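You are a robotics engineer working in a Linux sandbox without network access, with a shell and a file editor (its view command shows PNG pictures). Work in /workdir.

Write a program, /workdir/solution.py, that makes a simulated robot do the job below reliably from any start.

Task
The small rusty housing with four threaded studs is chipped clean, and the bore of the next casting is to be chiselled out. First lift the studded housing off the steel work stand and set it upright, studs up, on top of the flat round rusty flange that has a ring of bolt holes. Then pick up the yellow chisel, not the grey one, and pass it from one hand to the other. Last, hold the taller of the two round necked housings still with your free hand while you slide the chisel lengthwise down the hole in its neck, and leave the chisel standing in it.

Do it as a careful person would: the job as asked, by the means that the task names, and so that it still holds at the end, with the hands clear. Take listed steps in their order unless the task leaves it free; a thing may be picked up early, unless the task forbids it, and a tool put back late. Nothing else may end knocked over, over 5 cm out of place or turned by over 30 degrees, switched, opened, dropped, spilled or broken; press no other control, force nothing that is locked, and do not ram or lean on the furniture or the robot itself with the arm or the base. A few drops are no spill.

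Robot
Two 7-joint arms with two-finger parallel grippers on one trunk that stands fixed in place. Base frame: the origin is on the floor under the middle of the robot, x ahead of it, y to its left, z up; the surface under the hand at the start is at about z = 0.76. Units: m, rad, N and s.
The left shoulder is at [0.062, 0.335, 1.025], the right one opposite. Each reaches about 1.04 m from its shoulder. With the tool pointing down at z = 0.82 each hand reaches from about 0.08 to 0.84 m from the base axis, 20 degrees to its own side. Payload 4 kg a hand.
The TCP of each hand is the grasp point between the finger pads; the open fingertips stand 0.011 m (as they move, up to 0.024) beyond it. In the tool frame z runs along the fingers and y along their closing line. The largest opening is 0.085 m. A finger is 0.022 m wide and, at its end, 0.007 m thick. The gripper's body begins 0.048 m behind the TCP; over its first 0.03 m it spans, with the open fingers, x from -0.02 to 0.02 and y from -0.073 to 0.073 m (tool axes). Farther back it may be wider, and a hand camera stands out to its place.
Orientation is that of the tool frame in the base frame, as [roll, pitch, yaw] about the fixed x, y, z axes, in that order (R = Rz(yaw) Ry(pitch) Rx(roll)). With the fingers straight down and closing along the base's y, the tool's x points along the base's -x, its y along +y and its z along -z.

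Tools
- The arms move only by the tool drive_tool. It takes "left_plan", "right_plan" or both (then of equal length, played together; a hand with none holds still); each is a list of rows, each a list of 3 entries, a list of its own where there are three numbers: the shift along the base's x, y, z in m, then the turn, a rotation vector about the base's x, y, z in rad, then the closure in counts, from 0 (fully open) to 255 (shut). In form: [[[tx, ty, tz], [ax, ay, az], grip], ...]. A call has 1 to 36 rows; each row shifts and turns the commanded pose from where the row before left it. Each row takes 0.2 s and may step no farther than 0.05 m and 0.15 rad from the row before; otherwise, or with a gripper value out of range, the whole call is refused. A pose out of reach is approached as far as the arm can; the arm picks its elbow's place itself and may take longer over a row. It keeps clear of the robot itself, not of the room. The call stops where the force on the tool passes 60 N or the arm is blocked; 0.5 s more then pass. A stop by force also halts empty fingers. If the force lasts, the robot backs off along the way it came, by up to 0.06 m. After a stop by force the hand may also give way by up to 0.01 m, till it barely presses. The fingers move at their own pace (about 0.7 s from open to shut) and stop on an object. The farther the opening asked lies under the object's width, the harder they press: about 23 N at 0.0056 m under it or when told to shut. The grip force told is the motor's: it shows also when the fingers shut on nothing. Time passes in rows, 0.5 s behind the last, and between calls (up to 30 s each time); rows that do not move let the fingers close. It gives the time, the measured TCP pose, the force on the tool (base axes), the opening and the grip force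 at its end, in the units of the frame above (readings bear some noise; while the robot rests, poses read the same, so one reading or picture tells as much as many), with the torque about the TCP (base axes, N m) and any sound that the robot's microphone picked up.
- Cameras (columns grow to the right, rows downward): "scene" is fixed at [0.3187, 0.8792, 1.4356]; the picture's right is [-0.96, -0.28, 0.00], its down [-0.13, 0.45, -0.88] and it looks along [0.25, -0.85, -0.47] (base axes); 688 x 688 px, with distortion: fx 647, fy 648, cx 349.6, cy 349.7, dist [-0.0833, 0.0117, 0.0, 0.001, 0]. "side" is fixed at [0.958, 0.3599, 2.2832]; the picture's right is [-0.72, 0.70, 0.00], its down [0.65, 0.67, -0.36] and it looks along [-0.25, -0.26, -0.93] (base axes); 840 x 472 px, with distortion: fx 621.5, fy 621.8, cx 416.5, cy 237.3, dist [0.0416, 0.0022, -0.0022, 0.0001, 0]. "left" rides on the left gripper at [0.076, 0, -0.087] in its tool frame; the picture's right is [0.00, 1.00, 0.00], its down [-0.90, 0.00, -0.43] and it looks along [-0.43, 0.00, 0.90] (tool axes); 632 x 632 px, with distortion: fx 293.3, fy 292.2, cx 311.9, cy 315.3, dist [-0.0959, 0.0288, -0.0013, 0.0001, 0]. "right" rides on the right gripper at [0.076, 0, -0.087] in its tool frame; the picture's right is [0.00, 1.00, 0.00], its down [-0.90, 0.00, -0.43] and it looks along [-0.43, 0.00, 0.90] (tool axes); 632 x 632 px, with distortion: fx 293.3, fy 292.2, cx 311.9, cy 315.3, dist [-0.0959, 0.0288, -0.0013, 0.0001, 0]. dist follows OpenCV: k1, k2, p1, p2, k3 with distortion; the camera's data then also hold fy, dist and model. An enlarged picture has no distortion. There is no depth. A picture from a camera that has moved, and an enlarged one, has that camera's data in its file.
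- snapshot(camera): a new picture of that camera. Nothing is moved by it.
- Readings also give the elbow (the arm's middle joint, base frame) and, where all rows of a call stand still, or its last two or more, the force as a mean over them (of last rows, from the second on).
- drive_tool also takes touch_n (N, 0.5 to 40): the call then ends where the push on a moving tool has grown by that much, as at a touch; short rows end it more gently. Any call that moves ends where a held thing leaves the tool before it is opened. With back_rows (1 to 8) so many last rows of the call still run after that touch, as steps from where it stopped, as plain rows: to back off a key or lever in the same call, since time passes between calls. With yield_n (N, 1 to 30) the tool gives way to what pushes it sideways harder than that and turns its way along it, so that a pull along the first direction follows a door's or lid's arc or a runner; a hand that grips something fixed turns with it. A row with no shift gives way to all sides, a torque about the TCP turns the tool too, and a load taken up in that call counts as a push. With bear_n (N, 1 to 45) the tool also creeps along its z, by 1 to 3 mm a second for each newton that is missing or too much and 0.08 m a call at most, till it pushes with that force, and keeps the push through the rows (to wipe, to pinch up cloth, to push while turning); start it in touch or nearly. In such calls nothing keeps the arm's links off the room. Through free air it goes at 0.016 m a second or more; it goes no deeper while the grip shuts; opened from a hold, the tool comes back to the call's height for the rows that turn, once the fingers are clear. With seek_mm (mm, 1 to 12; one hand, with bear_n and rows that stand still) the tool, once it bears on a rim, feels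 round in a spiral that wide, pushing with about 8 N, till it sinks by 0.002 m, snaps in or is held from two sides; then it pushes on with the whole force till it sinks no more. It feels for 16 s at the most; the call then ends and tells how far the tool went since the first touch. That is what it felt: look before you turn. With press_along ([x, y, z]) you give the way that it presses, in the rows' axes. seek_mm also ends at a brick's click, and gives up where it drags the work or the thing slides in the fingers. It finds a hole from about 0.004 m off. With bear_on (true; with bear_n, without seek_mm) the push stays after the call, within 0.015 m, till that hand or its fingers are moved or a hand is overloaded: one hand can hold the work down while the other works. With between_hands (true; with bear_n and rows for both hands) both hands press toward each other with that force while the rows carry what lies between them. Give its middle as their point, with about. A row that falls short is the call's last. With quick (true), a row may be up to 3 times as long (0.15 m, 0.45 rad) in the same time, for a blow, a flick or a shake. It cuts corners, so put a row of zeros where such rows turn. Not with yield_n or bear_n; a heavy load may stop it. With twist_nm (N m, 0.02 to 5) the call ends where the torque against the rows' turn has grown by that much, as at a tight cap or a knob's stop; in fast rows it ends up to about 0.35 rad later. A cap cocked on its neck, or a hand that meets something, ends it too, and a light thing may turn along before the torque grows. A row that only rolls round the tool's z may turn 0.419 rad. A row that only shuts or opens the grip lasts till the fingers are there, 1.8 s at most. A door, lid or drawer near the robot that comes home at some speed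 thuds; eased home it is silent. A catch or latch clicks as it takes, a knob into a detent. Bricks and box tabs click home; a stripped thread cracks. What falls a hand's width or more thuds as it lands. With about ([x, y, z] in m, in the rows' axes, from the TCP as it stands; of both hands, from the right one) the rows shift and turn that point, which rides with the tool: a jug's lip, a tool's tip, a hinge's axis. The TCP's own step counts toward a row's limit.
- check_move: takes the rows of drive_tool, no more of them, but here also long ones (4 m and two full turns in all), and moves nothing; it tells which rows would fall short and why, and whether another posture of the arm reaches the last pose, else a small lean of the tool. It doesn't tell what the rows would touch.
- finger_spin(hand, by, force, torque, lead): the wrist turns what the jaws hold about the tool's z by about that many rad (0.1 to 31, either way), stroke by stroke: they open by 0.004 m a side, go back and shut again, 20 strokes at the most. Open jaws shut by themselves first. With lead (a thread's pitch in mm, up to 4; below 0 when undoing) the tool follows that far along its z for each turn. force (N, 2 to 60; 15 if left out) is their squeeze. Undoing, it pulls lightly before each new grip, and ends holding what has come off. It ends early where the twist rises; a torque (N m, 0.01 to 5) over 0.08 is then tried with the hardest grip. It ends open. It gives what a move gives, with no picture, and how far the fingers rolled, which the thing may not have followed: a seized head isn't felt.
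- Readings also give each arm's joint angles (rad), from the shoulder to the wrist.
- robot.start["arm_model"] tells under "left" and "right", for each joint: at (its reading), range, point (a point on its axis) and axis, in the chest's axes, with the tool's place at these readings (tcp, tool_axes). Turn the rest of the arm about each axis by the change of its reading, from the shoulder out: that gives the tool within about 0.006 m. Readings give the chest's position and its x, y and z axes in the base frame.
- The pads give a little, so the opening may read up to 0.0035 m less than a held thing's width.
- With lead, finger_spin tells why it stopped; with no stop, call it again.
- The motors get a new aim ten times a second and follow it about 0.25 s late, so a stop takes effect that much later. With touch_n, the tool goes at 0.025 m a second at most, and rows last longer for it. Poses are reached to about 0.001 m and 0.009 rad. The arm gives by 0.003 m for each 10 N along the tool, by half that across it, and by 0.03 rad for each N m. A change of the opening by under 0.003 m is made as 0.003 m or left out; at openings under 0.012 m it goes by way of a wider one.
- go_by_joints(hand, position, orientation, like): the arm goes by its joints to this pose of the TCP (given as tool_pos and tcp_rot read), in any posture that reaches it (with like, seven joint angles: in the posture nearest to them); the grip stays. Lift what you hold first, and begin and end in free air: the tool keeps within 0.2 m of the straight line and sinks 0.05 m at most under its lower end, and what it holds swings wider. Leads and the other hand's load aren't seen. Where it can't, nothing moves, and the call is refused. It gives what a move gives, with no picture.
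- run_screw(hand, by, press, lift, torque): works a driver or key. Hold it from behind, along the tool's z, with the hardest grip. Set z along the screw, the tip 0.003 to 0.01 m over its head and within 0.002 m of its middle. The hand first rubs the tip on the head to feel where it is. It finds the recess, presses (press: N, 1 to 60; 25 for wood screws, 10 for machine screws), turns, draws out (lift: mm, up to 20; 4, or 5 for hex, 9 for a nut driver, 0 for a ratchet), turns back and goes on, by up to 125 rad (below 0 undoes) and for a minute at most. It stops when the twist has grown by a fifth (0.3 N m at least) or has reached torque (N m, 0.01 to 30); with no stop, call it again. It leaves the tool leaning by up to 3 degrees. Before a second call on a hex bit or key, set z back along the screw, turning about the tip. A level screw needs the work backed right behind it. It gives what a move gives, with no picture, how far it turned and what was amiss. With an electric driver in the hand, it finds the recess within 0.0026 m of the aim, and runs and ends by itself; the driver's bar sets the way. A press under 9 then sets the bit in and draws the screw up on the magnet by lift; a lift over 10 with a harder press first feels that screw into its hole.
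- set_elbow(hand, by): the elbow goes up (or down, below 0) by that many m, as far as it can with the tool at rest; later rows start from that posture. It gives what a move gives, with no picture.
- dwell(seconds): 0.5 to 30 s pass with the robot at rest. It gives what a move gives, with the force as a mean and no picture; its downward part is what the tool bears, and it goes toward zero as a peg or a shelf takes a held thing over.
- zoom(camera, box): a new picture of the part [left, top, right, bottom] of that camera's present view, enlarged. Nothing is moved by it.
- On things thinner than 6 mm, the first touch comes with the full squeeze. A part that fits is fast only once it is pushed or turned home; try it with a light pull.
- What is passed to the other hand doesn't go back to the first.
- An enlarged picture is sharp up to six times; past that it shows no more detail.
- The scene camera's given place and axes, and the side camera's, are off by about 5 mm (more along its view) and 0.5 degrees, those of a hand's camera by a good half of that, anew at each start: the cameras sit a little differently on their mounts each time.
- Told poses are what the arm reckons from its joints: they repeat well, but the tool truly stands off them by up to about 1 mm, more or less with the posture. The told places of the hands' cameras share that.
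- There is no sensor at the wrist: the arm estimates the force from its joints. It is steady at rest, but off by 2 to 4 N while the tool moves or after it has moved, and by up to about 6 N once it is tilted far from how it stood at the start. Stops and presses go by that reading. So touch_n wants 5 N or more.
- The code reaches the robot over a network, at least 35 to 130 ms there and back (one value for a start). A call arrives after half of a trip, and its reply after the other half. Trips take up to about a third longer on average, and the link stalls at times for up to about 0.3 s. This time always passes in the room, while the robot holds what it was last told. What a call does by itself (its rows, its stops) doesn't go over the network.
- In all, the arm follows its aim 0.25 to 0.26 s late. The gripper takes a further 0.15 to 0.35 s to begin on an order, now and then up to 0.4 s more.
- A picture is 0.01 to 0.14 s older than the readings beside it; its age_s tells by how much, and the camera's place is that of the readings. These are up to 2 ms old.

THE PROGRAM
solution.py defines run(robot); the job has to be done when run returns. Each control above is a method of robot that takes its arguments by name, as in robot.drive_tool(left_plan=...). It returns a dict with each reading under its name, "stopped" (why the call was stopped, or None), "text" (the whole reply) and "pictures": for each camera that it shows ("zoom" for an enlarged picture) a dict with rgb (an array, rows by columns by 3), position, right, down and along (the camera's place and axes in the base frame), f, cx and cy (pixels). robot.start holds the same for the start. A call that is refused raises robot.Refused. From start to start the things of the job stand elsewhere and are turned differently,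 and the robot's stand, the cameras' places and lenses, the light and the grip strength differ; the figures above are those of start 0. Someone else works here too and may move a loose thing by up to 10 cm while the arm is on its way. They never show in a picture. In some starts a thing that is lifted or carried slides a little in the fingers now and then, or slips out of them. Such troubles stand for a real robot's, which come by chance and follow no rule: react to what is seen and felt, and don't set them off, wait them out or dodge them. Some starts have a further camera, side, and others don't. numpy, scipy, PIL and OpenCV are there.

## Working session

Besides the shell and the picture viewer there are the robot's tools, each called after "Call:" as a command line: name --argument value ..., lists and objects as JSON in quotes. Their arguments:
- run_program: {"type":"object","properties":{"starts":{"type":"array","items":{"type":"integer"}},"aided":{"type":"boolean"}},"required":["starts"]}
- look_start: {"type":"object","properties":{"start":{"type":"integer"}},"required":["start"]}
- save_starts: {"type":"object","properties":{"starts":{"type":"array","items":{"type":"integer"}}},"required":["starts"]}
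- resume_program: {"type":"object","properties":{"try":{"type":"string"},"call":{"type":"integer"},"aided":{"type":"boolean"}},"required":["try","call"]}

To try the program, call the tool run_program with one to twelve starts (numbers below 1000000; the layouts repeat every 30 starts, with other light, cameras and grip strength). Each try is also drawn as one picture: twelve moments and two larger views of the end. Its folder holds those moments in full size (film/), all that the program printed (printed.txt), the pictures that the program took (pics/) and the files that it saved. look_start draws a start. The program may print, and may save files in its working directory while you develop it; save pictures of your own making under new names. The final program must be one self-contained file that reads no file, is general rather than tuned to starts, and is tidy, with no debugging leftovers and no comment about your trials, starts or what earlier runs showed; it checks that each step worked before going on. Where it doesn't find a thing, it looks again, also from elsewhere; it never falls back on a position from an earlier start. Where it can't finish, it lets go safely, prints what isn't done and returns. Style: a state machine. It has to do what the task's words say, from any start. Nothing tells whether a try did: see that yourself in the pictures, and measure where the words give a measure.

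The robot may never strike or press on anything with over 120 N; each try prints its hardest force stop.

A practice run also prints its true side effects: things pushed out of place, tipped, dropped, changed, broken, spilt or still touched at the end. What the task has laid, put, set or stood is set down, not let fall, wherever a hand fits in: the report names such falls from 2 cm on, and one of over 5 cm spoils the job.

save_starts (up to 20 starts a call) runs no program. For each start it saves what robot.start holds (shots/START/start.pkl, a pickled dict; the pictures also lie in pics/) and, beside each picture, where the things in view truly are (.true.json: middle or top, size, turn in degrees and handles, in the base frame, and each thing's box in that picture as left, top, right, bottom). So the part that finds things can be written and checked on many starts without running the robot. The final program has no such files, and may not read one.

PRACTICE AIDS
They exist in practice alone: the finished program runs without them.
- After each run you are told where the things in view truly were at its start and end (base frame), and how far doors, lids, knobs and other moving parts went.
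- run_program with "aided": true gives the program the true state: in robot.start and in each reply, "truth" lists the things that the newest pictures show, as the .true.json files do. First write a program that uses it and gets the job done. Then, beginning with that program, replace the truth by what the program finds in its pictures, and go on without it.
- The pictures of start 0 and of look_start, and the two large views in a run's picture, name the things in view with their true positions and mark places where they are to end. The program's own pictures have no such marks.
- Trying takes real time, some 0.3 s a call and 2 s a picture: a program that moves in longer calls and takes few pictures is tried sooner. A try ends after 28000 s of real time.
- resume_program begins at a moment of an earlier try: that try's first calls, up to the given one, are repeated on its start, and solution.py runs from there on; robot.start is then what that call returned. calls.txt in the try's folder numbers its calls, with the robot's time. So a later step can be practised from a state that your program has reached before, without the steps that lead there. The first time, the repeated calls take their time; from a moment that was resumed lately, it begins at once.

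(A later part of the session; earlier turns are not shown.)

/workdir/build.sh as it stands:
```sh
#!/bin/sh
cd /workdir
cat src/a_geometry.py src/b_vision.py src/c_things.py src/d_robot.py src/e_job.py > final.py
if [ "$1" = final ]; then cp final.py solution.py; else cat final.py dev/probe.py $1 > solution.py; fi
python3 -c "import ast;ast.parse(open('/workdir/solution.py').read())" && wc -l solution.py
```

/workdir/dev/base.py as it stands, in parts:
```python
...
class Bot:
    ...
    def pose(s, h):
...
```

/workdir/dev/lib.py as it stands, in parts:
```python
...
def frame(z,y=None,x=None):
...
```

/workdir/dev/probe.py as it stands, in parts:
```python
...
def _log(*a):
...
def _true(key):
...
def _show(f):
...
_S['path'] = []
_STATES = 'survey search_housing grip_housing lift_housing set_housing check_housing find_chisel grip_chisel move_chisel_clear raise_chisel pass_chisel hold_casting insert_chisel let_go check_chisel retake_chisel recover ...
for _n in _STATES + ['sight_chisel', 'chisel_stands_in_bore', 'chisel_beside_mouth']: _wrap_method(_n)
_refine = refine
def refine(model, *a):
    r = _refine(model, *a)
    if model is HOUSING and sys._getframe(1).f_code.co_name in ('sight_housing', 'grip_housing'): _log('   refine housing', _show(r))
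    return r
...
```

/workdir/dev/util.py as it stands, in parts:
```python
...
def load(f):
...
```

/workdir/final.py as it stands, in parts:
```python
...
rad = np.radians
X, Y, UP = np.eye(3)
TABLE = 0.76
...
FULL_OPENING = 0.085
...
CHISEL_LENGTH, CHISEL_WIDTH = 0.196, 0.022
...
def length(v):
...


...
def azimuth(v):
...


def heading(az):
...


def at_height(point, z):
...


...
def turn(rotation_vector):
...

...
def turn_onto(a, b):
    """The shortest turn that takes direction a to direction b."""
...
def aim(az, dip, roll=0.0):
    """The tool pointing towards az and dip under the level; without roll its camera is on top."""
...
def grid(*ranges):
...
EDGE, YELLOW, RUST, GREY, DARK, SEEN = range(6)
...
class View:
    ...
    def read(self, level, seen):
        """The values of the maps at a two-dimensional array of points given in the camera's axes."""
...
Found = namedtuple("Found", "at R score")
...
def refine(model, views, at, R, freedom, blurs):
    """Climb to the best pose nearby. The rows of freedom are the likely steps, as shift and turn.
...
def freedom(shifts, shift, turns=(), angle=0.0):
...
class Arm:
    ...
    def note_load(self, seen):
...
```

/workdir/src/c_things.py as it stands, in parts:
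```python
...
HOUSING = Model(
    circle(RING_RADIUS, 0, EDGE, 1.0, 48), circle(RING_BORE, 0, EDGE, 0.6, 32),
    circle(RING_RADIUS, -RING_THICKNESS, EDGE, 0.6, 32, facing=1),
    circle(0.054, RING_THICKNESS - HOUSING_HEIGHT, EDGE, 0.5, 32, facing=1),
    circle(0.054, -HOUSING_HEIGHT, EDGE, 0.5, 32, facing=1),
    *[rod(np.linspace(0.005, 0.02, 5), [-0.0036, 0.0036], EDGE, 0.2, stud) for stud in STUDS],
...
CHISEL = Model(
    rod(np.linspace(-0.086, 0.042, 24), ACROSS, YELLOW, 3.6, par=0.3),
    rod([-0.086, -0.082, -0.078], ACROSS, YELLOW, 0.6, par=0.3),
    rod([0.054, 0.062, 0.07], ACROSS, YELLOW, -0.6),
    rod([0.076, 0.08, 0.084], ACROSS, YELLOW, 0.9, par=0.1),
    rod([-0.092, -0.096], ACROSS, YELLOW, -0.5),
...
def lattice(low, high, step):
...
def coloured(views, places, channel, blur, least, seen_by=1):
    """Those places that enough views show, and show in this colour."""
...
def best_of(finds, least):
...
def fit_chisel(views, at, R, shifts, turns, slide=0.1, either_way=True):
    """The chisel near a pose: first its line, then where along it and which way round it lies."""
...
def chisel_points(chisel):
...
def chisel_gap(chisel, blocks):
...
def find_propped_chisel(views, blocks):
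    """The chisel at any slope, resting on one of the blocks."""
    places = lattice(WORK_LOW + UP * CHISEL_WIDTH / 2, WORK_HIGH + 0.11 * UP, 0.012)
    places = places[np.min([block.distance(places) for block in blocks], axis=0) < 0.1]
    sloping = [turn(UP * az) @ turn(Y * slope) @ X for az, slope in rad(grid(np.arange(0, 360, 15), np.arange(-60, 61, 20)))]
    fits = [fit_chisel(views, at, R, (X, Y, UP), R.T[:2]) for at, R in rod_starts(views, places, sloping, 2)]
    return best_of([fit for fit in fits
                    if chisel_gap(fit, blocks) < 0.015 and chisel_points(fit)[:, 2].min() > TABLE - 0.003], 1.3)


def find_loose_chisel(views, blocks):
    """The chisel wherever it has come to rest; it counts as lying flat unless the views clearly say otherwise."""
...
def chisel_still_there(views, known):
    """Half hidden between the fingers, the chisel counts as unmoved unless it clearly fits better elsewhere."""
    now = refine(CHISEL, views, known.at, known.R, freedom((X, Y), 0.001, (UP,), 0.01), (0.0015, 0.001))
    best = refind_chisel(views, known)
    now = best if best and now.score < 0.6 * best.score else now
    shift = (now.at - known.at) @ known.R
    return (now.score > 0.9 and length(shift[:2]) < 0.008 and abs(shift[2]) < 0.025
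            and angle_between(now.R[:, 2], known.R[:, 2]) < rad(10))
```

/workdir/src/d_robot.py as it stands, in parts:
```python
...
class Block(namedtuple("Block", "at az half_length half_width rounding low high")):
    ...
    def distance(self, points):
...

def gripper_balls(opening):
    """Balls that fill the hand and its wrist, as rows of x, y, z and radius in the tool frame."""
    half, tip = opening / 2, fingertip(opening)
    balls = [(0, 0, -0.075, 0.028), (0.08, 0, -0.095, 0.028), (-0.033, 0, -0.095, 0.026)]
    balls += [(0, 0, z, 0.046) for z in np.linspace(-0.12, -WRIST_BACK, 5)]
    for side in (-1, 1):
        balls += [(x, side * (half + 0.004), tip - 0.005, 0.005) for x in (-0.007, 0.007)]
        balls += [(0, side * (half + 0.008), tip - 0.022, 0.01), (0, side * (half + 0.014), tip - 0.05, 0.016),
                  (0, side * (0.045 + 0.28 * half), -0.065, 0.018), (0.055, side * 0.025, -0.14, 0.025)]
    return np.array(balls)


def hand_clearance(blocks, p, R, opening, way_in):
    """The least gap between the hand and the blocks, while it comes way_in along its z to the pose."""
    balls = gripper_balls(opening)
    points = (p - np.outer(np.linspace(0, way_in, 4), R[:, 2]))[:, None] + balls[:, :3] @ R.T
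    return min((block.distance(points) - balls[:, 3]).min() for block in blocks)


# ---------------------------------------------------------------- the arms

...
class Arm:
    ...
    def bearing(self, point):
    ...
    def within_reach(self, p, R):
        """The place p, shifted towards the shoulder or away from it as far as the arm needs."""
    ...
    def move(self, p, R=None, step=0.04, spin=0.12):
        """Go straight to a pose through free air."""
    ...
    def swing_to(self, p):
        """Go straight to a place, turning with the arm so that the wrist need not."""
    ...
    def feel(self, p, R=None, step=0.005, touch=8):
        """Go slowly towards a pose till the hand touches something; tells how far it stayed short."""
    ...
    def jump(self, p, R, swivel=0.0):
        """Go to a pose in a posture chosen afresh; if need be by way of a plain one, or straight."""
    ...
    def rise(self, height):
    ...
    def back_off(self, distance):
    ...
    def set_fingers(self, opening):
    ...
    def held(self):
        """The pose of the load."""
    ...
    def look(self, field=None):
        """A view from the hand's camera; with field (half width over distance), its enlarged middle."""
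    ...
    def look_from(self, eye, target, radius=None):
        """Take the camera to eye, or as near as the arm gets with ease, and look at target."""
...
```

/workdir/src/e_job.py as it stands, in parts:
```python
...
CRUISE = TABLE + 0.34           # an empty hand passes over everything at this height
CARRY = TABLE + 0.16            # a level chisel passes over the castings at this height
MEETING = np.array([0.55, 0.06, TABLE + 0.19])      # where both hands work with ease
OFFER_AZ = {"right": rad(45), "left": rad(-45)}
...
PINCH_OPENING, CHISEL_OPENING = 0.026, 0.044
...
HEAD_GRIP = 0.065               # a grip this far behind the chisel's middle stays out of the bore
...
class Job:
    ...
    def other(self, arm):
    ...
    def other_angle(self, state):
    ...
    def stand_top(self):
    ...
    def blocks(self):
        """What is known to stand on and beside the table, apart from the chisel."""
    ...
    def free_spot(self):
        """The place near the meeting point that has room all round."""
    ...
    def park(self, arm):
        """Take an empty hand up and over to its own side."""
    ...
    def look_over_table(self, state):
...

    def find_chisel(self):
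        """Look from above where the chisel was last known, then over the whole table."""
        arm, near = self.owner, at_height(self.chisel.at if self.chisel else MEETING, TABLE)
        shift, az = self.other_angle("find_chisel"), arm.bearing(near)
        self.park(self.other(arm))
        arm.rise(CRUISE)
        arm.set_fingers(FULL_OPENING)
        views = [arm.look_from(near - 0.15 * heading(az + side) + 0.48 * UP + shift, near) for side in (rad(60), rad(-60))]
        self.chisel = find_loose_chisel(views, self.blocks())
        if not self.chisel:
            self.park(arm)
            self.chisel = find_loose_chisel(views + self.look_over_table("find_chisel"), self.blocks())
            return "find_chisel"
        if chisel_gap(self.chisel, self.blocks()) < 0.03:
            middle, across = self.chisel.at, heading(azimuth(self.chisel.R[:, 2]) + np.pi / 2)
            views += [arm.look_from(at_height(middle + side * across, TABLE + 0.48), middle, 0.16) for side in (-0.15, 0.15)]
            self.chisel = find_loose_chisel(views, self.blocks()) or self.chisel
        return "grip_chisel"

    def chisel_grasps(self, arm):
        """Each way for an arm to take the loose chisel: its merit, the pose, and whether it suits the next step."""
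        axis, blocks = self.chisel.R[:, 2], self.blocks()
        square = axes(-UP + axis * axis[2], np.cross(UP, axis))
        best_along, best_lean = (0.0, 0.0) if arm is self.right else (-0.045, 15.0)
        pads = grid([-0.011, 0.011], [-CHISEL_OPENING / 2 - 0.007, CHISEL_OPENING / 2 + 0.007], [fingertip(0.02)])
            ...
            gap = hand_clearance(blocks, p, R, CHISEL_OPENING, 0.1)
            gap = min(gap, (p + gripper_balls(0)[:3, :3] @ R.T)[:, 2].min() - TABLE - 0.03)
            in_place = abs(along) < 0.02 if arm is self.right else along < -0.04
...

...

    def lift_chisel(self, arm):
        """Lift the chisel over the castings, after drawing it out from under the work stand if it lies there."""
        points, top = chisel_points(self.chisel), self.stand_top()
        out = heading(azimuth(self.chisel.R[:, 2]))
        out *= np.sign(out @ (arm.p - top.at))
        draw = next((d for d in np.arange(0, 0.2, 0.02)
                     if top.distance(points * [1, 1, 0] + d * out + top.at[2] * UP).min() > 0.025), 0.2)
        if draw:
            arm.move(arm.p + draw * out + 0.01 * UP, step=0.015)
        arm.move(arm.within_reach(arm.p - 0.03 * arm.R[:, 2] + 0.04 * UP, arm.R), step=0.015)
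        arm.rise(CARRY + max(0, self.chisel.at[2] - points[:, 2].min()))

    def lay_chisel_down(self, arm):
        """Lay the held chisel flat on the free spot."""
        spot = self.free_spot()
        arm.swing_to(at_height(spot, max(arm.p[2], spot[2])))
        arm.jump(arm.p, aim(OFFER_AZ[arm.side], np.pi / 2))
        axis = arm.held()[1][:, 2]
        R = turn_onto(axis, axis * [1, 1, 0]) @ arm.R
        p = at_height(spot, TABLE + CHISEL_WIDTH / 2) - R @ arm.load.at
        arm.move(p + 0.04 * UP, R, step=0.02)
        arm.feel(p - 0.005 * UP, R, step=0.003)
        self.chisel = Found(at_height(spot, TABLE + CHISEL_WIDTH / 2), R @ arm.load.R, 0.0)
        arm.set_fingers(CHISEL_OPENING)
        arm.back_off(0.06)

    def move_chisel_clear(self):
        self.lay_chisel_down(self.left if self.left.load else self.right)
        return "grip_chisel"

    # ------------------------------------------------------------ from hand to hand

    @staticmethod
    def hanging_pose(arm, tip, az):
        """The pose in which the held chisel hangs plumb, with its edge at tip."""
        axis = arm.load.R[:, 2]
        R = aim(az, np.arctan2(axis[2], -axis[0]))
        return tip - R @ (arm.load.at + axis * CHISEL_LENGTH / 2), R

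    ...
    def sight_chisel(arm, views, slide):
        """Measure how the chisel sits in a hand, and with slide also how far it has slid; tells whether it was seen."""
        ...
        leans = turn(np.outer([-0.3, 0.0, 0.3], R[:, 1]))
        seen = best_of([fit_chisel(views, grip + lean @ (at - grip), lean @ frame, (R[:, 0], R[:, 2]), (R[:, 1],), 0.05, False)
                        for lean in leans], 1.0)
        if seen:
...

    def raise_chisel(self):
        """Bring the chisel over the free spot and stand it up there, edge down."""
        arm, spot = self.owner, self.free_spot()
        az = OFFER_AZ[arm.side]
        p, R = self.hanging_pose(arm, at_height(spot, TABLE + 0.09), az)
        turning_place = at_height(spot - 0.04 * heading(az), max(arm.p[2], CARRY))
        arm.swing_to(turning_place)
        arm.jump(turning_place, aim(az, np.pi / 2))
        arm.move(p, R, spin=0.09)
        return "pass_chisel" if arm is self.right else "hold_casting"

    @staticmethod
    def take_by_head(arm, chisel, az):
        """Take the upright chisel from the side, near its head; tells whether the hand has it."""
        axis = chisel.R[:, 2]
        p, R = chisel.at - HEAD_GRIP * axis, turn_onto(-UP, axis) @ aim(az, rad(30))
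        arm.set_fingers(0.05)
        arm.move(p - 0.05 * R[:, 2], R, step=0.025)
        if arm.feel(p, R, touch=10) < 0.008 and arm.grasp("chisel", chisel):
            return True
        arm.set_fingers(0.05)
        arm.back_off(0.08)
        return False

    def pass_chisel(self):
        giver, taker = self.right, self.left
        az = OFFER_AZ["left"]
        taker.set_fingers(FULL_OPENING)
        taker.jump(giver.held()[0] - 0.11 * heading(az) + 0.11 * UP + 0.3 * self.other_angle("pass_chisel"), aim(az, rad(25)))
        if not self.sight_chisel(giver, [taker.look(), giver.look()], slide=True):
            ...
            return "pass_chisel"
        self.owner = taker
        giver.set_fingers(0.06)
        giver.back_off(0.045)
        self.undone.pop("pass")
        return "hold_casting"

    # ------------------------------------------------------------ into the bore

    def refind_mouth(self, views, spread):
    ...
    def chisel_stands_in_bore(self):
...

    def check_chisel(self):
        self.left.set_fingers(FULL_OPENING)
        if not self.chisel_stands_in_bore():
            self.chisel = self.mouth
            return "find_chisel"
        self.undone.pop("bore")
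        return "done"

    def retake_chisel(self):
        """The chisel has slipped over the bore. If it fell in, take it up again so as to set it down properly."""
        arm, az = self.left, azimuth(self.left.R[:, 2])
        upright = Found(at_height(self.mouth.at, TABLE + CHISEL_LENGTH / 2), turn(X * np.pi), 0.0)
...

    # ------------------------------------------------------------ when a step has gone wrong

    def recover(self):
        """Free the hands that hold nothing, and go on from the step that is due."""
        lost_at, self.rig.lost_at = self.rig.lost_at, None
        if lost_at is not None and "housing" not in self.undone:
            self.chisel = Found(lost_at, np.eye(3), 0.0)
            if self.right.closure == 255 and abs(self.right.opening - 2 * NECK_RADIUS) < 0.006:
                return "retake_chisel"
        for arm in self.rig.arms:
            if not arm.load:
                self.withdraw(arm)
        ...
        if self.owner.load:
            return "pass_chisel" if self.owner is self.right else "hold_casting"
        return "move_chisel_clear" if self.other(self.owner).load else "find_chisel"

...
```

```bash
cd /workdir && python3 - <<'E'
def cut(s,a,b,new):
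    i=s.index(a); j=s.index(b,i); return s[:i]+new+s[j:]
s=open('src/c_things.py').read()
s=s.replace("np.arange(-60, 61, 20)))]","np.arange(-80, 81, 20)))]").replace("now.score > 0.9 and length(shift[:2])","now.score > 0.7 and length(shift[:2])")
open('src/c_things.py','w').write(s)

s=open('src/d_robot.py').read()
s=cut(s,"def hand_clearance(","# ---------------------------------------------------------------- the arms",'''def clearance(blocks, balls, shifts):
    """The least gap between the balls and the blocks, for each of an array of shifts."""
    points = shifts[..., None, :] + balls[:, :3]
    return np.min([(block.distance(points) - balls[:, 3]).min(-1) for block in blocks], axis=0)


def hand_clearance(blocks, p, R, opening, way_in):
    """The least gap between the hand and the blocks, while it comes way_in along its z to the pose."""
    return clearance(blocks, gripper_balls(p, R, opening), -np.outer(np.linspace(0, way_in, 4), R[:, 2])).min()


''')
s=s.replace('''def gripper_balls(opening):
    """Balls that fill the hand and its wrist, as rows of x, y, z and radius in the tool frame."""''','''def gripper_balls(p, R, opening):
    """Balls that fill the hand and its wrist, as rows of x, y, z and radius."""''')
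s=s.replace("    return np.array(balls)\n","    balls = np.array(balls)\n    return np.column_stack([p + balls[:, :3] @ R.T, balls[:, 3]])\n")
open('src/d_robot.py','w').write(s)

s=open('src/e_job.py').read()
s=s.replace("gap = min(gap, (p + gripper_balls(0)[:3, :3] @ R.T)[:, 2].min() - TABLE - 0.03)","gap = min(gap, gripper_balls(p, R, 0.0)[:3, 2].min() - TABLE - 0.03)")
s=cut(s,"    def find_chisel(self):","    def chisel_grasps(",'''    def find_chisel(self):
        """Look from above where the chisel was last known, then over the whole table, then closely."""
        arm, near = self.owner, at_height(self.chisel.at if self.chisel else MEETING, TABLE)
        shift, az = self.other_angle("find_chisel"), arm.bearing(near)
        self.park(self.other(arm))
        arm.rise(CRUISE)
        arm.set_fingers(FULL_OPENING)
        views = [arm.look_from(near - 0.15 * heading(az + side) + 0.48 * UP + shift, near) for side in (rad(60), rad(-60))]
        self.chisel = find_loose_chisel(views, self.blocks())
        if not self.chisel:
            self.park(arm)
            self.chisel = find_loose_chisel(views + self.look_over_table("find_chisel"), self.blocks())
            return "find_chisel"
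        if chisel_gap(self.chisel, self.blocks()) < 0.03:
            middle, across = self.chisel.at, heading(azimuth(self.chisel.R[:, 2]) + np.pi / 2)
            views += [arm.look_from(at_height(middle + side * across, TABLE + 0.48), middle, 0.16) for side in (-0.15, 0.15)]
            self.chisel = find_loose_chisel(views, self.blocks()) or self.chisel
        return "draw_chisel_out" if abs(self.chisel.R[2, 2]) > 0.85 else "grip_chisel"

''')
s=cut(s,"    def lift_chisel(self, arm):","    def move_chisel_clear(",'''    def lift_chisel(self, arm):
        """Lift the chisel over the castings, first shifting it as far as they and the work stand make necessary."""
        points = chisel_points(self.chisel)
        height = CARRY + max(0, self.chisel.at[2] - points[:, 2].min())
        balls = np.vstack([gripper_balls(arm.p, arm.R, CHISEL_WIDTH), np.insert(points, 3, CHISEL_WIDTH / 2, axis=1)])
        shifts = np.array([out * heading(rad(az)) + up * UP for out, az, up
                           in grid(np.arange(0, 0.21, 0.02), np.arange(0, 360, 15), [0.02, 0.06, 0.1])])
        tops = shifts * [1, 1, 0] + (height - arm.p[2]) * UP
        ways = np.vstack([np.linspace(0, shifts, 6), np.linspace(shifts, tops, 5)])
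        crowding = (np.maximum(0.02 - clearance(self.blocks(), balls, ways), 0) ** 2).sum(0)
        arm.move(arm.p + shifts[np.argmin(crowding + 0.002 * np.linalg.norm(tops, axis=1))], step=0.015)
        arm.rise(height)

    def carry_to_free_spot(self, arm):
        """Take the chisel to the free spot, over the work stand if that is in the way, and point the hand down."""
        spot, az = self.free_spot(), OFFER_AZ[arm.side]
        place = at_height(spot - 0.04 * heading(az), max(arm.p[2], CARRY))
        if self.stand_top().distance(np.linspace(arm.p, place, 8)).min() < length(arm.load.at) + CHISEL_LENGTH / 2:
            arm.rise(CRUISE)
            arm.swing_to(arm.within_reach(at_height(place, CRUISE), arm.R))
        arm.swing_to(place)
        arm.jump(place, aim(az, np.pi / 2))
        return spot

    def lay_chisel_down(self, arm):
        """Lay the held chisel flat on the free spot."""
        spot = at_height(self.carry_to_free_spot(arm), TABLE + CHISEL_WIDTH / 2)
        axis = arm.held()[1][:, 2]
        R = turn_onto(axis, axis * [1, 1, 0]) @ arm.R
        p = spot - R @ arm.load.at
        arm.move(p + 0.04 * UP, R, step=0.02)
        arm.feel(p - 0.005 * UP, R, step=0.003)
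        self.chisel = Found(spot, R @ arm.load.R, 0.0)
        arm.set_fingers(CHISEL_OPENING)
        arm.back_off(0.06)

''')
s=s.replace("""(R[:, 0], R[:, 2]), (R[:, 1],), 0.05, False)
                        for lean in leans], 1.0)""","""(R[:, 0], R[:, 2]), (R[:, 1],), slide)
                        for lean in leans], 1.0)""")
s=cut(s,"    def raise_chisel(self):","    @staticmethod\n    def take_by_head",'''    def raise_chisel(self):
        """Bring the chisel over the free spot and stand it up there, edge down."""
        arm = self.owner
        tip = at_height(self.carry_to_free_spot(arm), TABLE + 0.09)
        arm.move(*self.hanging_pose(arm, tip, OFFER_AZ[arm.side]), spin=0.09)
        return "inspect_chisel"

    def inspect_chisel(self):
        """See with the free hand's camera that the chisel hangs edge down and leaves room for the next step."""
        arm, free = self.owner, self.other(self.owner)
        az, shift = OFFER_AZ[free.side], 0.3 * self.other_angle("inspect_chisel")
        free.set_fingers(FULL_OPENING)
        free.jump(arm.held()[0] - 0.11 * heading(az) + 0.11 * UP + shift, aim(az, rad(25)))
        if not self.sight_chisel(arm, [free.look(), arm.look()], slide=True):
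            return "inspect_chisel"
        self.chisel = Found(*arm.held(), 0.0)
        axis = self.chisel.R[:, 2]
        behind_middle = (self.chisel.at - arm.p) @ axis
        if axis[2] < -0.7 and (behind_middle < HEAD_GRIP - 0.04 if arm is self.right else behind_middle > 0.035):
            return "pass_chisel" if arm is self.right else "hold_casting"
        self.park(free)
        return "move_chisel_clear"

''')
s=cut(s,"    def pass_chisel(self):","        self.owner = taker",'''    def pass_chisel(self):
        giver, taker = self.right, self.left
        if not self.take_by_head(taker, self.chisel, OFFER_AZ["left"]):
            return "inspect_chisel"
''')
s=cut(s,"    def retake_chisel(self):","    # ------------------------------------------------------------ when a step",'''    def draw_chisel_out(self):
        """The chisel has dropped into a bore: take it out again, so as to set it down properly."""
        arm, az = self.owner, OFFER_AZ[self.owner.side]
        R, middle = aim(az, rad(30)), at_height(self.chisel.at, TABLE + CHISEL_LENGTH / 2)
        lookout = middle + HEAD_GRIP * UP - 0.11 * R[:, 2]
        arm.jump(at_height(lookout + 0.05 * R[:, 1], CRUISE), R)
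        views = [arm.look()]
        arm.move(lookout, R, step=0.025)
        views.append(arm.look())
        loose = freedom((X, Y), 0.008, (X, Y), 0.1)
        seen = best_of([refine(CHISEL, views, middle, turn(X * np.pi), loose, (0.004, 0.002, 0.001))], 0.0)
        if not (seen and self.take_by_head(arm, seen, az)):
            return "find_chisel"
        arm.move(arm.p - 0.15 * seen.R[:, 2], step=0.015)
        return "inspect_chisel"

''')
s=cut(s,"        lost_at, self.rig.lost_at = self.rig.lost_at, None","        for arm in self.rig.arms:\n            if not arm.load:",'''        lost_at, self.rig.lost_at = self.rig.lost_at, None
        if lost_at is not None and "housing" not in self.undone:
            self.chisel = Found(lost_at, np.eye(3), 0.0)
''')
s=s.replace('''            return "pass_chisel" if self.owner is self.right else "hold_casting"
        return "move_chisel_clear" if''','''            return "hold_casting" if self.owner is self.left and state_is_late else "raise_chisel"
        return "move_chisel_clear" if''')
open('src/e_job.py','w').write(s)
E
grep -n "either_way\|slide" src/*.py; grep -n "chisel_stands_in_bore" src/*.py
```

```text
src/c_things.py:169:def fit_chisel(views, at, R, shifts, turns, slide=0.1, either_way=True):
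src/c_things.py:172:    places = at + np.outer(np.arange(-slide, slide, 0.002), R[:, 2])
src/c_things.py:174:    for way in (R, R @ turn(X * np.pi))[:1 + either_way]:
src/e_job.py:348:    def sight_chisel(arm, views, slide):
src/e_job.py:349:        """Measure how the chisel sits in a hand, and with slide also how far it has slid; tells whether it was seen."""
src/e_job.py:354:        seen = best_of([fit_chisel(views, grip + lean @ (at - grip), lean @ frame, (R[:, 0], R[:, 2]), (R[:, 1],), slide)
src/e_job.py:359:            arm.note_load(seen if slide else seen._replace(at=seen.at - slid * axis))
src/e_job.py:375:        if not self.sight_chisel(arm, [free.look(), arm.look()], slide=True):
src/e_job.py:437:        if not self.sight_chisel(carrier, [view], slide=False):
src/e_job.py:496:    def chisel_stands_in_bore(self):
src/e_job.py:502:        if not self.chisel_stands_in_bore():
```

```bash
cd /workdir && python3 - <<'E'
def cut(s,a,b,new):
    i=s.index(a); j=s.index(b,i); return s[:i]+new+s[j:]
s=open('src/e_job.py').read()
s=cut(s,"    def sight_chisel(arm","    def raise_chisel(",'''    def sight_chisel(arm, views, whole):
        """Measure how the chisel leans in a hand; with the whole of it in view, also where it is gripped.

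        Tells whether it was seen.
        """
        R, (at, frame) = arm.R, arm.held()
        frame = turn_onto(frame[:, 2], frame[:, 2] - R[:, 1] * (frame[:, 2] @ R[:, 1])) @ frame
        grip = at + frame[:, 2] * ((arm.p - at) @ frame[:, 2])
        fits = [fit_chisel(views, grip + lean @ (at - grip), lean @ frame, (R[:, 0], R[:, 2]), (R[:, 1],),
                           slide=0.1 if whole else 0.05, either_way=whole)
                for lean in turn(np.outer([-0.3, 0.0, 0.3], R[:, 1]))]
        seen = best_of(fits, 1.0)
        if seen:
            axis = seen.R[:, 2]
            slid = (seen.at - grip) @ axis - (at - grip) @ frame[:, 2]
            arm.note_load(seen if whole else seen._replace(at=seen.at - slid * axis))
        return bool(seen)

''')
s=s.replace("slide=True)","whole=True)").replace("slide=False)","whole=False)")
s=cut(s,"        self.owner = taker\n","    # ------------------------------------------------------------ into the bore",'''        giver.set_fingers(0.06)
        self.owner = taker
        self.undone.pop("pass")
        giver.back_off(0.045)
        return "hold_casting"

''')
s=s.replace('''            return "hold_casting" if self.owner is self.left and state_is_late else "raise_chisel"
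''','''            self.owner.rise(CRUISE)
            return "raise_chisel"
''')
s=cut(s,"    def chisel_stands_in_bore(self):","    def draw_chisel_out(",'''    def check_chisel(self):
        """Both hands' cameras must show the yellow shank standing out of the bore."""
        self.left.set_fingers(FULL_OPENING)
        places = self.mouth.at + lattice([-0.024, -0.024, 0.02], [0.024, 0.024, 0.06], 0.008)
        if len(coloured([arm.look() for arm in self.rig.arms], places, YELLOW, 0.003, 0.6, 2)) < 8:
            self.chisel = self.mouth
            return "find_chisel"
        self.undone.pop("bore")
        return "done"

''')
open('src/e_job.py','w').write(s)
s=open('dev/probe.py').read()
s=s.replace("raise_chisel pass_chisel","raise_chisel inspect_chisel pass_chisel").replace("retake_chisel","draw_chisel_out").replace("'chisel_stands_in_bore', ","")
s=s.replace("    if model is HOUSING and","    if model is CHISEL and sys._getframe(1).f_code.co_name == 'draw_chisel_out': _log('   refine upright', _show(r), '| true', _true('yellow'))\n    if model is HOUSING and")
open('dev/probe.py','w').write(s)
E
python3 dev/mkinject.py 1:insert_chisel:1:1.0 2:hold_casting:2:0.75 3:insert_chisel:2:1.0 4:insert_chisel:3:0.5 5:let_go:1:0.1 9:insert_chisel:3:0.2 12:hold_casting:2:0.7 16:hold_casting:2:0.85 && ./build.sh dev/inject.py
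```

```text
1469 solution.py
```

Call:
run_program --starts '[1,2,3,4,5,9,12,16]' --aided true

```text
start 1: the program ran to its end; ended at 372 s after 181 calls; force stops 0; side effects: none; picture: runs/021_start1/film.png
truly, at the start (base frame, m): studded suction housing middle [0.873, 0.053, 1.022], turned -87.0 degrees; adapter flange middle [0.693, -0.411, 0.775], turned -82.0 degrees; yellow cold chisel middle [0.465, -0.378, 0.771], turned -3.0 degrees; tall bearing housing middle [0.744, 0.363, 0.819], turned -65.0 degrees; tall housing bush top [0.744, 0.363, 0.76], turned -90.0 degrees
truly, at the end (base frame, m): studded suction housing middle [0.695, -0.413, 0.827], turned -150.0 degrees; adapter flange middle [0.693, -0.411, 0.775], turned -82.0 degrees; yellow cold chisel middle [0.533, 0.076, 0.772], turned 134.0 degrees; tall bearing housing middle [0.742, 0.363, 0.819], turned -67.0 degrees; tall housing bush top [0.742, 0.363, 0.76], turned -92.0 degrees; lattice gate middle [0.476, -0.636, 1.183], turned to 0.0 degrees (shut 32.0, open -35.0); slatted gate leaf middle [0.364, -0.691, 1.186], turned to 0.0 degrees (shut 0.0, open 170.0); short bearing housing middle [0.605, 0.411, 0.794], turned -43.0 degrees
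truly, parts that move: lattice gate turns from 32 (shut) to -35 (open) degrees: 0 at the start, 0 to 0 on the way, 0 at the end; slatted gate leaf turns from 0 (shut) to 170 (open) degrees: 0 at the start, 0 to 0 on the way, 0 at the end
INJECT insert_chisel left [0.7441, 0.3628, 1.086]
228.2 insert_chisel: the chisel slipped out of the left hand
334.6 Giving up: inspect_chisel does not succeed.
354.2 OUT OF REACH give_up
357.0 OUT OF REACH give_up
359.1 OUT OF REACH give_up
364.7 OUT OF REACH give_up
366.6 OUT OF REACH give_up
371.5 Not done: stand the chisel in the tall housing's bore.
repeats {'grip_chisel': 2, 'find_chisel': 2, 'inspect_chisel': 12}

start 2: the program ran to its end; ended at 350 s after 148 calls; force stops 0; side effects: none; picture: runs/021_start2/film.png
truly, at the start (base frame, m): studded suction housing middle [0.872, 0.003, 1.022], turned -87.0 degrees; adapter flange middle [0.693, -0.461, 0.775], turned -82.0 degrees; yellow cold chisel middle [0.493, -0.44, 0.771], turned 176.0 degrees; tall bearing housing middle [0.744, 0.313, 0.819], turned -65.0 degrees; tall housing bush top [0.744, 0.313, 0.76], turned -90.0 degrees
truly, at the end (base frame, m): studded suction housing middle [0.697, -0.46, 0.827], turned -150.0 degrees; adapter flange middle [0.693, -0.461, 0.775], turned -82.0 degrees; yellow cold chisel middle [0.737, 0.318, 0.858], turned -47.0 degrees; tall bearing housing middle [0.743, 0.312, 0.819], turned -65.0 degrees; tall housing bush top [0.743, 0.312, 0.76], turned -90.0 degrees; short bearing housing middle [0.605, 0.361, 0.794], turned -43.0 degrees; scale flake middle [0.848, 0.137, 0.967], turned 20.0 degrees; steel work stand middle [0.87, 0.041, 0.892], turned -74.0 degrees; rust flake middle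 [0.551, 0.619, 0.762], turned 103.0 degrees; rust flake middle [0.672, 0.039, 0.761], turned 178.0 degrees; rust flake middle [1.013, 0.264, 0.762], turned 87.0 degrees
truly, parts that move: lattice gate turns from 32 (shut) to -35 (open) degrees: 0 at the start, 0 to 0 on the way, 0 at the end; slatted gate leaf turns from 0 (shut) to 170 (open) degrees: 0 at the start, 0 to 0 on the way, 0 at the end
INJECT hold_casting left [0.6464, 0.2994, 1.0868]
170.5 hold_casting: the chisel slipped out of the left hand
349.9 The job is done.
repeats {'grip_chisel': 3, 'raise_chisel': 2, 'inspect_chisel': 2, 'hold_casting': 2}

start 3: the program ran to its end; ended at 405 s after 188 calls; force stops 0; side effects: none; picture: runs/021_start3/film.png
truly, at the start (base frame, m): studded suction housing middle [0.872, 0.003, 1.022], turned -87.0 degrees; adapter flange middle [0.693, -0.461, 0.775], turned -82.0 degrees; yellow cold chisel middle [0.48, -0.324, 0.771], turned -7.0 degrees; tall bearing housing middle [0.744, 0.313, 0.819], turned -65.0 degrees; tall housing bush top [0.744, 0.313, 0.76], turned -90.0 degrees
truly, at the end (base frame, m): studded suction housing middle [0.699, -0.46, 0.827], turned -175.0 degrees; adapter flange middle [0.693, -0.461, 0.775], turned -82.0 degrees; yellow cold chisel middle [0.52, 0.069, 0.772], turned 135.0 degrees; tall bearing housing middle [0.743, 0.313, 0.819], turned -66.0 degrees; tall housing bush top [0.743, 0.313, 0.76], turned -91.0 degrees; lattice gate middle [0.476, -0.686, 1.183], turned to 0.0 degrees (shut 32.0, open -35.0); slatted gate leaf middle [0.364, -0.741, 1.186], turned to 0.0 degrees (shut 0.0, open 170.0); short bearing housing middle [0.605, 0.361, 0.794], turned -43.0 degrees
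truly, parts that move: lattice gate turns from 32 (shut) to -35 (open) degrees: 0 at the start, 0 to 0 on the way, 0 at the end; slatted gate leaf turns from 0 (shut) to 170 (open) degrees: 0 at the start, 0 to 0 on the way, 0 at the end
INJECT insert_chisel left [0.7425, 0.3106, 1.0472]
203.9 insert_chisel: the chisel slipped out of the left hand
364.8 Giving up: inspect_chisel does not succeed.
386.4 OUT OF REACH give_up
389.6 OUT OF REACH give_up
391.9 OUT OF REACH give_up
397.8 OUT OF REACH give_up
399.8 OUT OF REACH give_up
405.0 Not done: stand the chisel in the tall housing's bore.
repeats {'inspect_chisel': 12, 'find_chisel': 2}

start 4: the program ran to its end; ended at 377 s after 171 calls; force stops 0; side effects: none; picture: runs/021_start4/film.png
truly, at the start (base frame, m): studded suction housing middle [0.872, 0.003, 1.022], turned -87.0 degrees; adapter flange middle [0.693, -0.461, 0.775], turned -82.0 degrees; yellow cold chisel middle [0.564, -0.242, 0.771], turned 172.0 degrees; tall bearing housing middle [0.744, 0.313, 0.819], turned -65.0 degrees; tall housing bush top [0.744, 0.313, 0.76], turned -90.0 degrees
truly, at the end (base frame, m): studded suction housing middle [0.692, -0.462, 0.827], turned -130.0 degrees; adapter flange middle [0.693, -0.461, 0.775], turned -82.0 degrees; yellow cold chisel middle [0.51, 0.057, 0.771], turned 135.0 degrees; tall bearing housing middle [0.743, 0.312, 0.819], turned -65.0 degrees; tall housing bush top [0.743, 0.312, 0.76], turned -90.0 degrees; lattice gate middle [0.476, -0.686, 1.183], turned to 0.0 degrees (shut 32.0, open -35.0); slatted gate leaf middle [0.364, -0.741, 1.186], turned to 0.0 degrees (shut 0.0, open 170.0); short bearing housing middle [0.605, 0.361, 0.794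], turned -43.0 degrees
truly, parts that move: lattice gate turns from 32 (shut) to -35 (open) degrees: 0 at the start, 0 to 0 on the way, 0 at the end; slatted gate leaf turns from 0 (shut) to 170 (open) degrees: 0 at the start, 0 to 0 on the way, 0 at the end
INJECT insert_chisel left [0.7438, 0.3135, 0.9913]
194.9 insert_chisel: the chisel slipped out of the left hand
334.3 Giving up: inspect_chisel does not succeed.
357.2 OUT OF REACH give_up
360.7 OUT OF REACH give_up
362.8 OUT OF REACH give_up
368.8 OUT OF REACH give_up
370.8 OUT OF REACH give_up
376.7 Not done: stand the chisel in the tall housing's bore.
repeats {'inspect_chisel': 12}

start 5: the program ran to its end; ended at 206 s after 95 calls; force stops 0; side effects: none; picture: runs/021_start5/film.png
truly, at the start (base frame, m): studded suction housing middle [0.873, 0.053, 1.022], turned -87.0 degrees; adapter flange middle [0.693, -0.411, 0.775], turned -82.0 degrees; yellow cold chisel middle [0.512, -0.052, 0.771], turned 168.0 degrees; tall bearing housing middle [0.744, 0.363, 0.819], turned -65.0 degrees; tall housing bush top [0.744, 0.363, 0.76], turned -90.0 degrees
truly, at the end (base frame, m): studded suction housing middle [0.694, -0.412, 0.827], turned -150.0 degrees; adapter flange middle [0.693, -0.411, 0.775], turned -82.0 degrees; yellow cold chisel middle [0.738, 0.357, 0.858], turned 44.0 degrees; tall bearing housing middle [0.741, 0.363, 0.819], turned -66.0 degrees; tall housing bush top [0.741, 0.363, 0.76], turned -91.0 degrees; scale flake middle [0.806, 0.182, 0.967], turned -70.0 degrees; scale flake middle [0.848, 0.188, 0.967], turned 20.0 degrees; short bearing housing middle [0.605, 0.411, 0.794], turned -43.0 degrees; steel work stand middle [0.87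, 0.092, 0.892], turned -75.0 degrees; rust flake middle [0.551, 0.669, 0.762], turned 103.0 degrees; rust flake middle [1.013, 0.314, 0.762], turned 87.0 degrees
truly, parts that move: lattice gate turns from 32 (shut) to -35 (open) degrees: 0 at the start, 0 to 0 on the way, 0 at the end; slatted gate leaf turns from 0 (shut) to 170 (open) degrees: 0 at the start, 0 to 0 on the way, 0 at the end
INJECT let_go left [0.7415, 0.364, 0.9332]
205.8 The job is done.

start 9: the program ran to its end; ended at 459 s after 225 calls; force stops 0; side effects: none; picture: runs/021_start9/film.png
truly, at the start (base frame, m): studded suction housing middle [0.922, 0.003, 1.022], turned -87.0 degrees; adapter flange middle [0.743, -0.461, 0.775], turned -82.0 degrees; yellow cold chisel middle [0.635, -0.084, 0.771], turned 104.0 degrees; tall bearing housing middle [0.794, 0.313, 0.819], turned -65.0 degrees; tall housing bush top [0.794, 0.313, 0.76], turned -90.0 degrees
truly, at the end (base frame, m): studded suction housing middle [0.747, -0.46, 0.827], turned -150.0 degrees; adapter flange middle [0.743, -0.461, 0.775], turned -82.0 degrees; yellow cold chisel middle [0.793, 0.313, 0.858], turned -154.0 degrees; tall bearing housing middle [0.792, 0.311, 0.819], turned -64.0 degrees; tall housing bush top [0.792, 0.311, 0.76], turned -89.0 degrees; scale flake middle [0.856, 0.132, 0.967], turned -70.0 degrees; short bearing housing middle [0.655, 0.361, 0.794], turned -43.0 degrees; scale flake middle [0.898, 0.138, 0.967], turned 20.0 degrees; steel work stand middle [0.92, 0.042, 0.892], turned -75.0 degrees; rust flake middle [0.601, 0.619, 0.762], turned 103.0 degrees; rust flake middle [1.063, 0.264, 0.762], turned 87.0 degrees
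truly, parts that move: lattice gate turns from 32 (shut) to -35 (open) degrees: 0 at the start, 0 to 0 on the way, 0 at the end; slatted gate leaf turns from 0 (shut) to 170 (open) degrees: 0 at the start, 0 to 0 on the way, 0 at the end
INJECT insert_chisel left [0.7928, 0.3109, 1.027]
193.3 insert_chisel: the chisel slipped out of the left hand
458.7 The job is done.
repeats {'grip_chisel': 4, 'inspect_chisel': 9, 'hold_casting': 2, 'insert_chisel': 2, 'find_chisel': 4}

start 12: the program ran to its end; ended at 271 s after 125 calls; force stops 0; side effects: none; picture: runs/021_start12/film.png
truly, at the start (base frame, m): studded suction housing middle [0.873, 0.053, 1.022], turned -87.0 degrees; adapter flange middle [0.693, -0.411, 0.775], turned -82.0 degrees; yellow cold chisel middle [0.512, 0.007, 0.771], turned 138.0 degrees; tall bearing housing middle [0.744, 0.363, 0.819], turned -65.0 degrees; tall housing bush top [0.744, 0.363, 0.76], turned -90.0 degrees
truly, at the end (base frame, m): studded suction housing middle [0.693, -0.412, 0.827], turned -150.0 degrees; adapter flange middle [0.693, -0.411, 0.775], turned -82.0 degrees; yellow cold chisel middle [0.746, 0.358, 0.858], turned 136.0 degrees; tall bearing housing middle [0.742, 0.363, 0.819], turned -69.0 degrees; tall housing bush top [0.742, 0.363, 0.76], turned -94.0 degrees; short bearing housing middle [0.605, 0.411, 0.794], turned -43.0 degrees; scale flake middle [0.848, 0.188, 0.967], turned 20.0 degrees; steel work stand middle [0.87, 0.092, 0.892], turned -75.0 degrees; rust flake middle [1.013, 0.314, 0.762], turned 87.0 degrees
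truly, parts that move: lattice gate turns from 32 (shut) to -35 (open) degrees: 0 at the start, 0 to 0 on the way, 0 at the end; slatted gate leaf turns from 0 (shut) to 170 (open) degrees: 0 at the start, 0 to 0 on the way, 0 at the end
INJECT hold_casting left [0.6335, 0.2976, 1.0851]
167.4 hold_casting: the chisel slipped out of the left hand
270.9 The job is done.
repeats {'grip_chisel': 2, 'raise_chisel': 2, 'inspect_chisel': 2, 'hold_casting': 2}

start 16: the program ran to its end; ended at 356 s after 146 calls; force stops 0; side effects: none; picture: runs/021_start16/film.png
truly, at the start (base frame, m): studded suction housing middle [0.872, 0.003, 1.022], turned -87.0 degrees; adapter flange middle [0.693, -0.461, 0.775], turned -82.0 degrees; yellow cold chisel middle [0.458, -0.402, 0.771], turned -75.0 degrees; tall bearing housing middle [0.744, 0.314, 0.819], turned -65.0 degrees; tall housing bush top [0.744, 0.314, 0.76], turned -90.0 degrees
truly, at the end (base frame, m): studded suction housing middle [0.696, -0.463, 0.827], turned -150.0 degrees; adapter flange middle [0.693, -0.461, 0.775], turned -82.0 degrees; yellow cold chisel middle [0.738, 0.309, 0.857], turned 45.0 degrees; tall bearing housing middle [0.743, 0.313, 0.819], turned -65.0 degrees; tall housing bush top [0.743, 0.313, 0.76], turned -90.0 degrees; short bearing housing middle [0.595, 0.367, 0.794], turned -43.0 degrees; scale flake middle [0.805, 0.128, 0.967], turned -69.0 degrees; scale flake middle [0.847, 0.135, 0.967], turned 21.0 degrees; steel work stand middle [0.87, 0.039, 0.892], turned -74.0 degrees; rust flake middle [1.013, 0.264, 0.762], turned 87.0 degrees
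truly, parts that move: lattice gate turns from 32 (shut) to -35 (open) degrees: 0 at the start, 0 to 0 on the way, 0 at the end; slatted gate leaf turns from 0 (shut) to 170 (open) degrees: 0 at the start, 0 to 0 on the way, 0 at the end
INJECT hold_casting left [0.6565, 0.3253, 1.0847]
183.3 hold_casting: the chisel slipped out of the left hand
355.9 The job is done.
repeats {'grip_chisel': 3, 'raise_chisel': 2, 'inspect_chisel': 2, 'hold_casting': 2}
```

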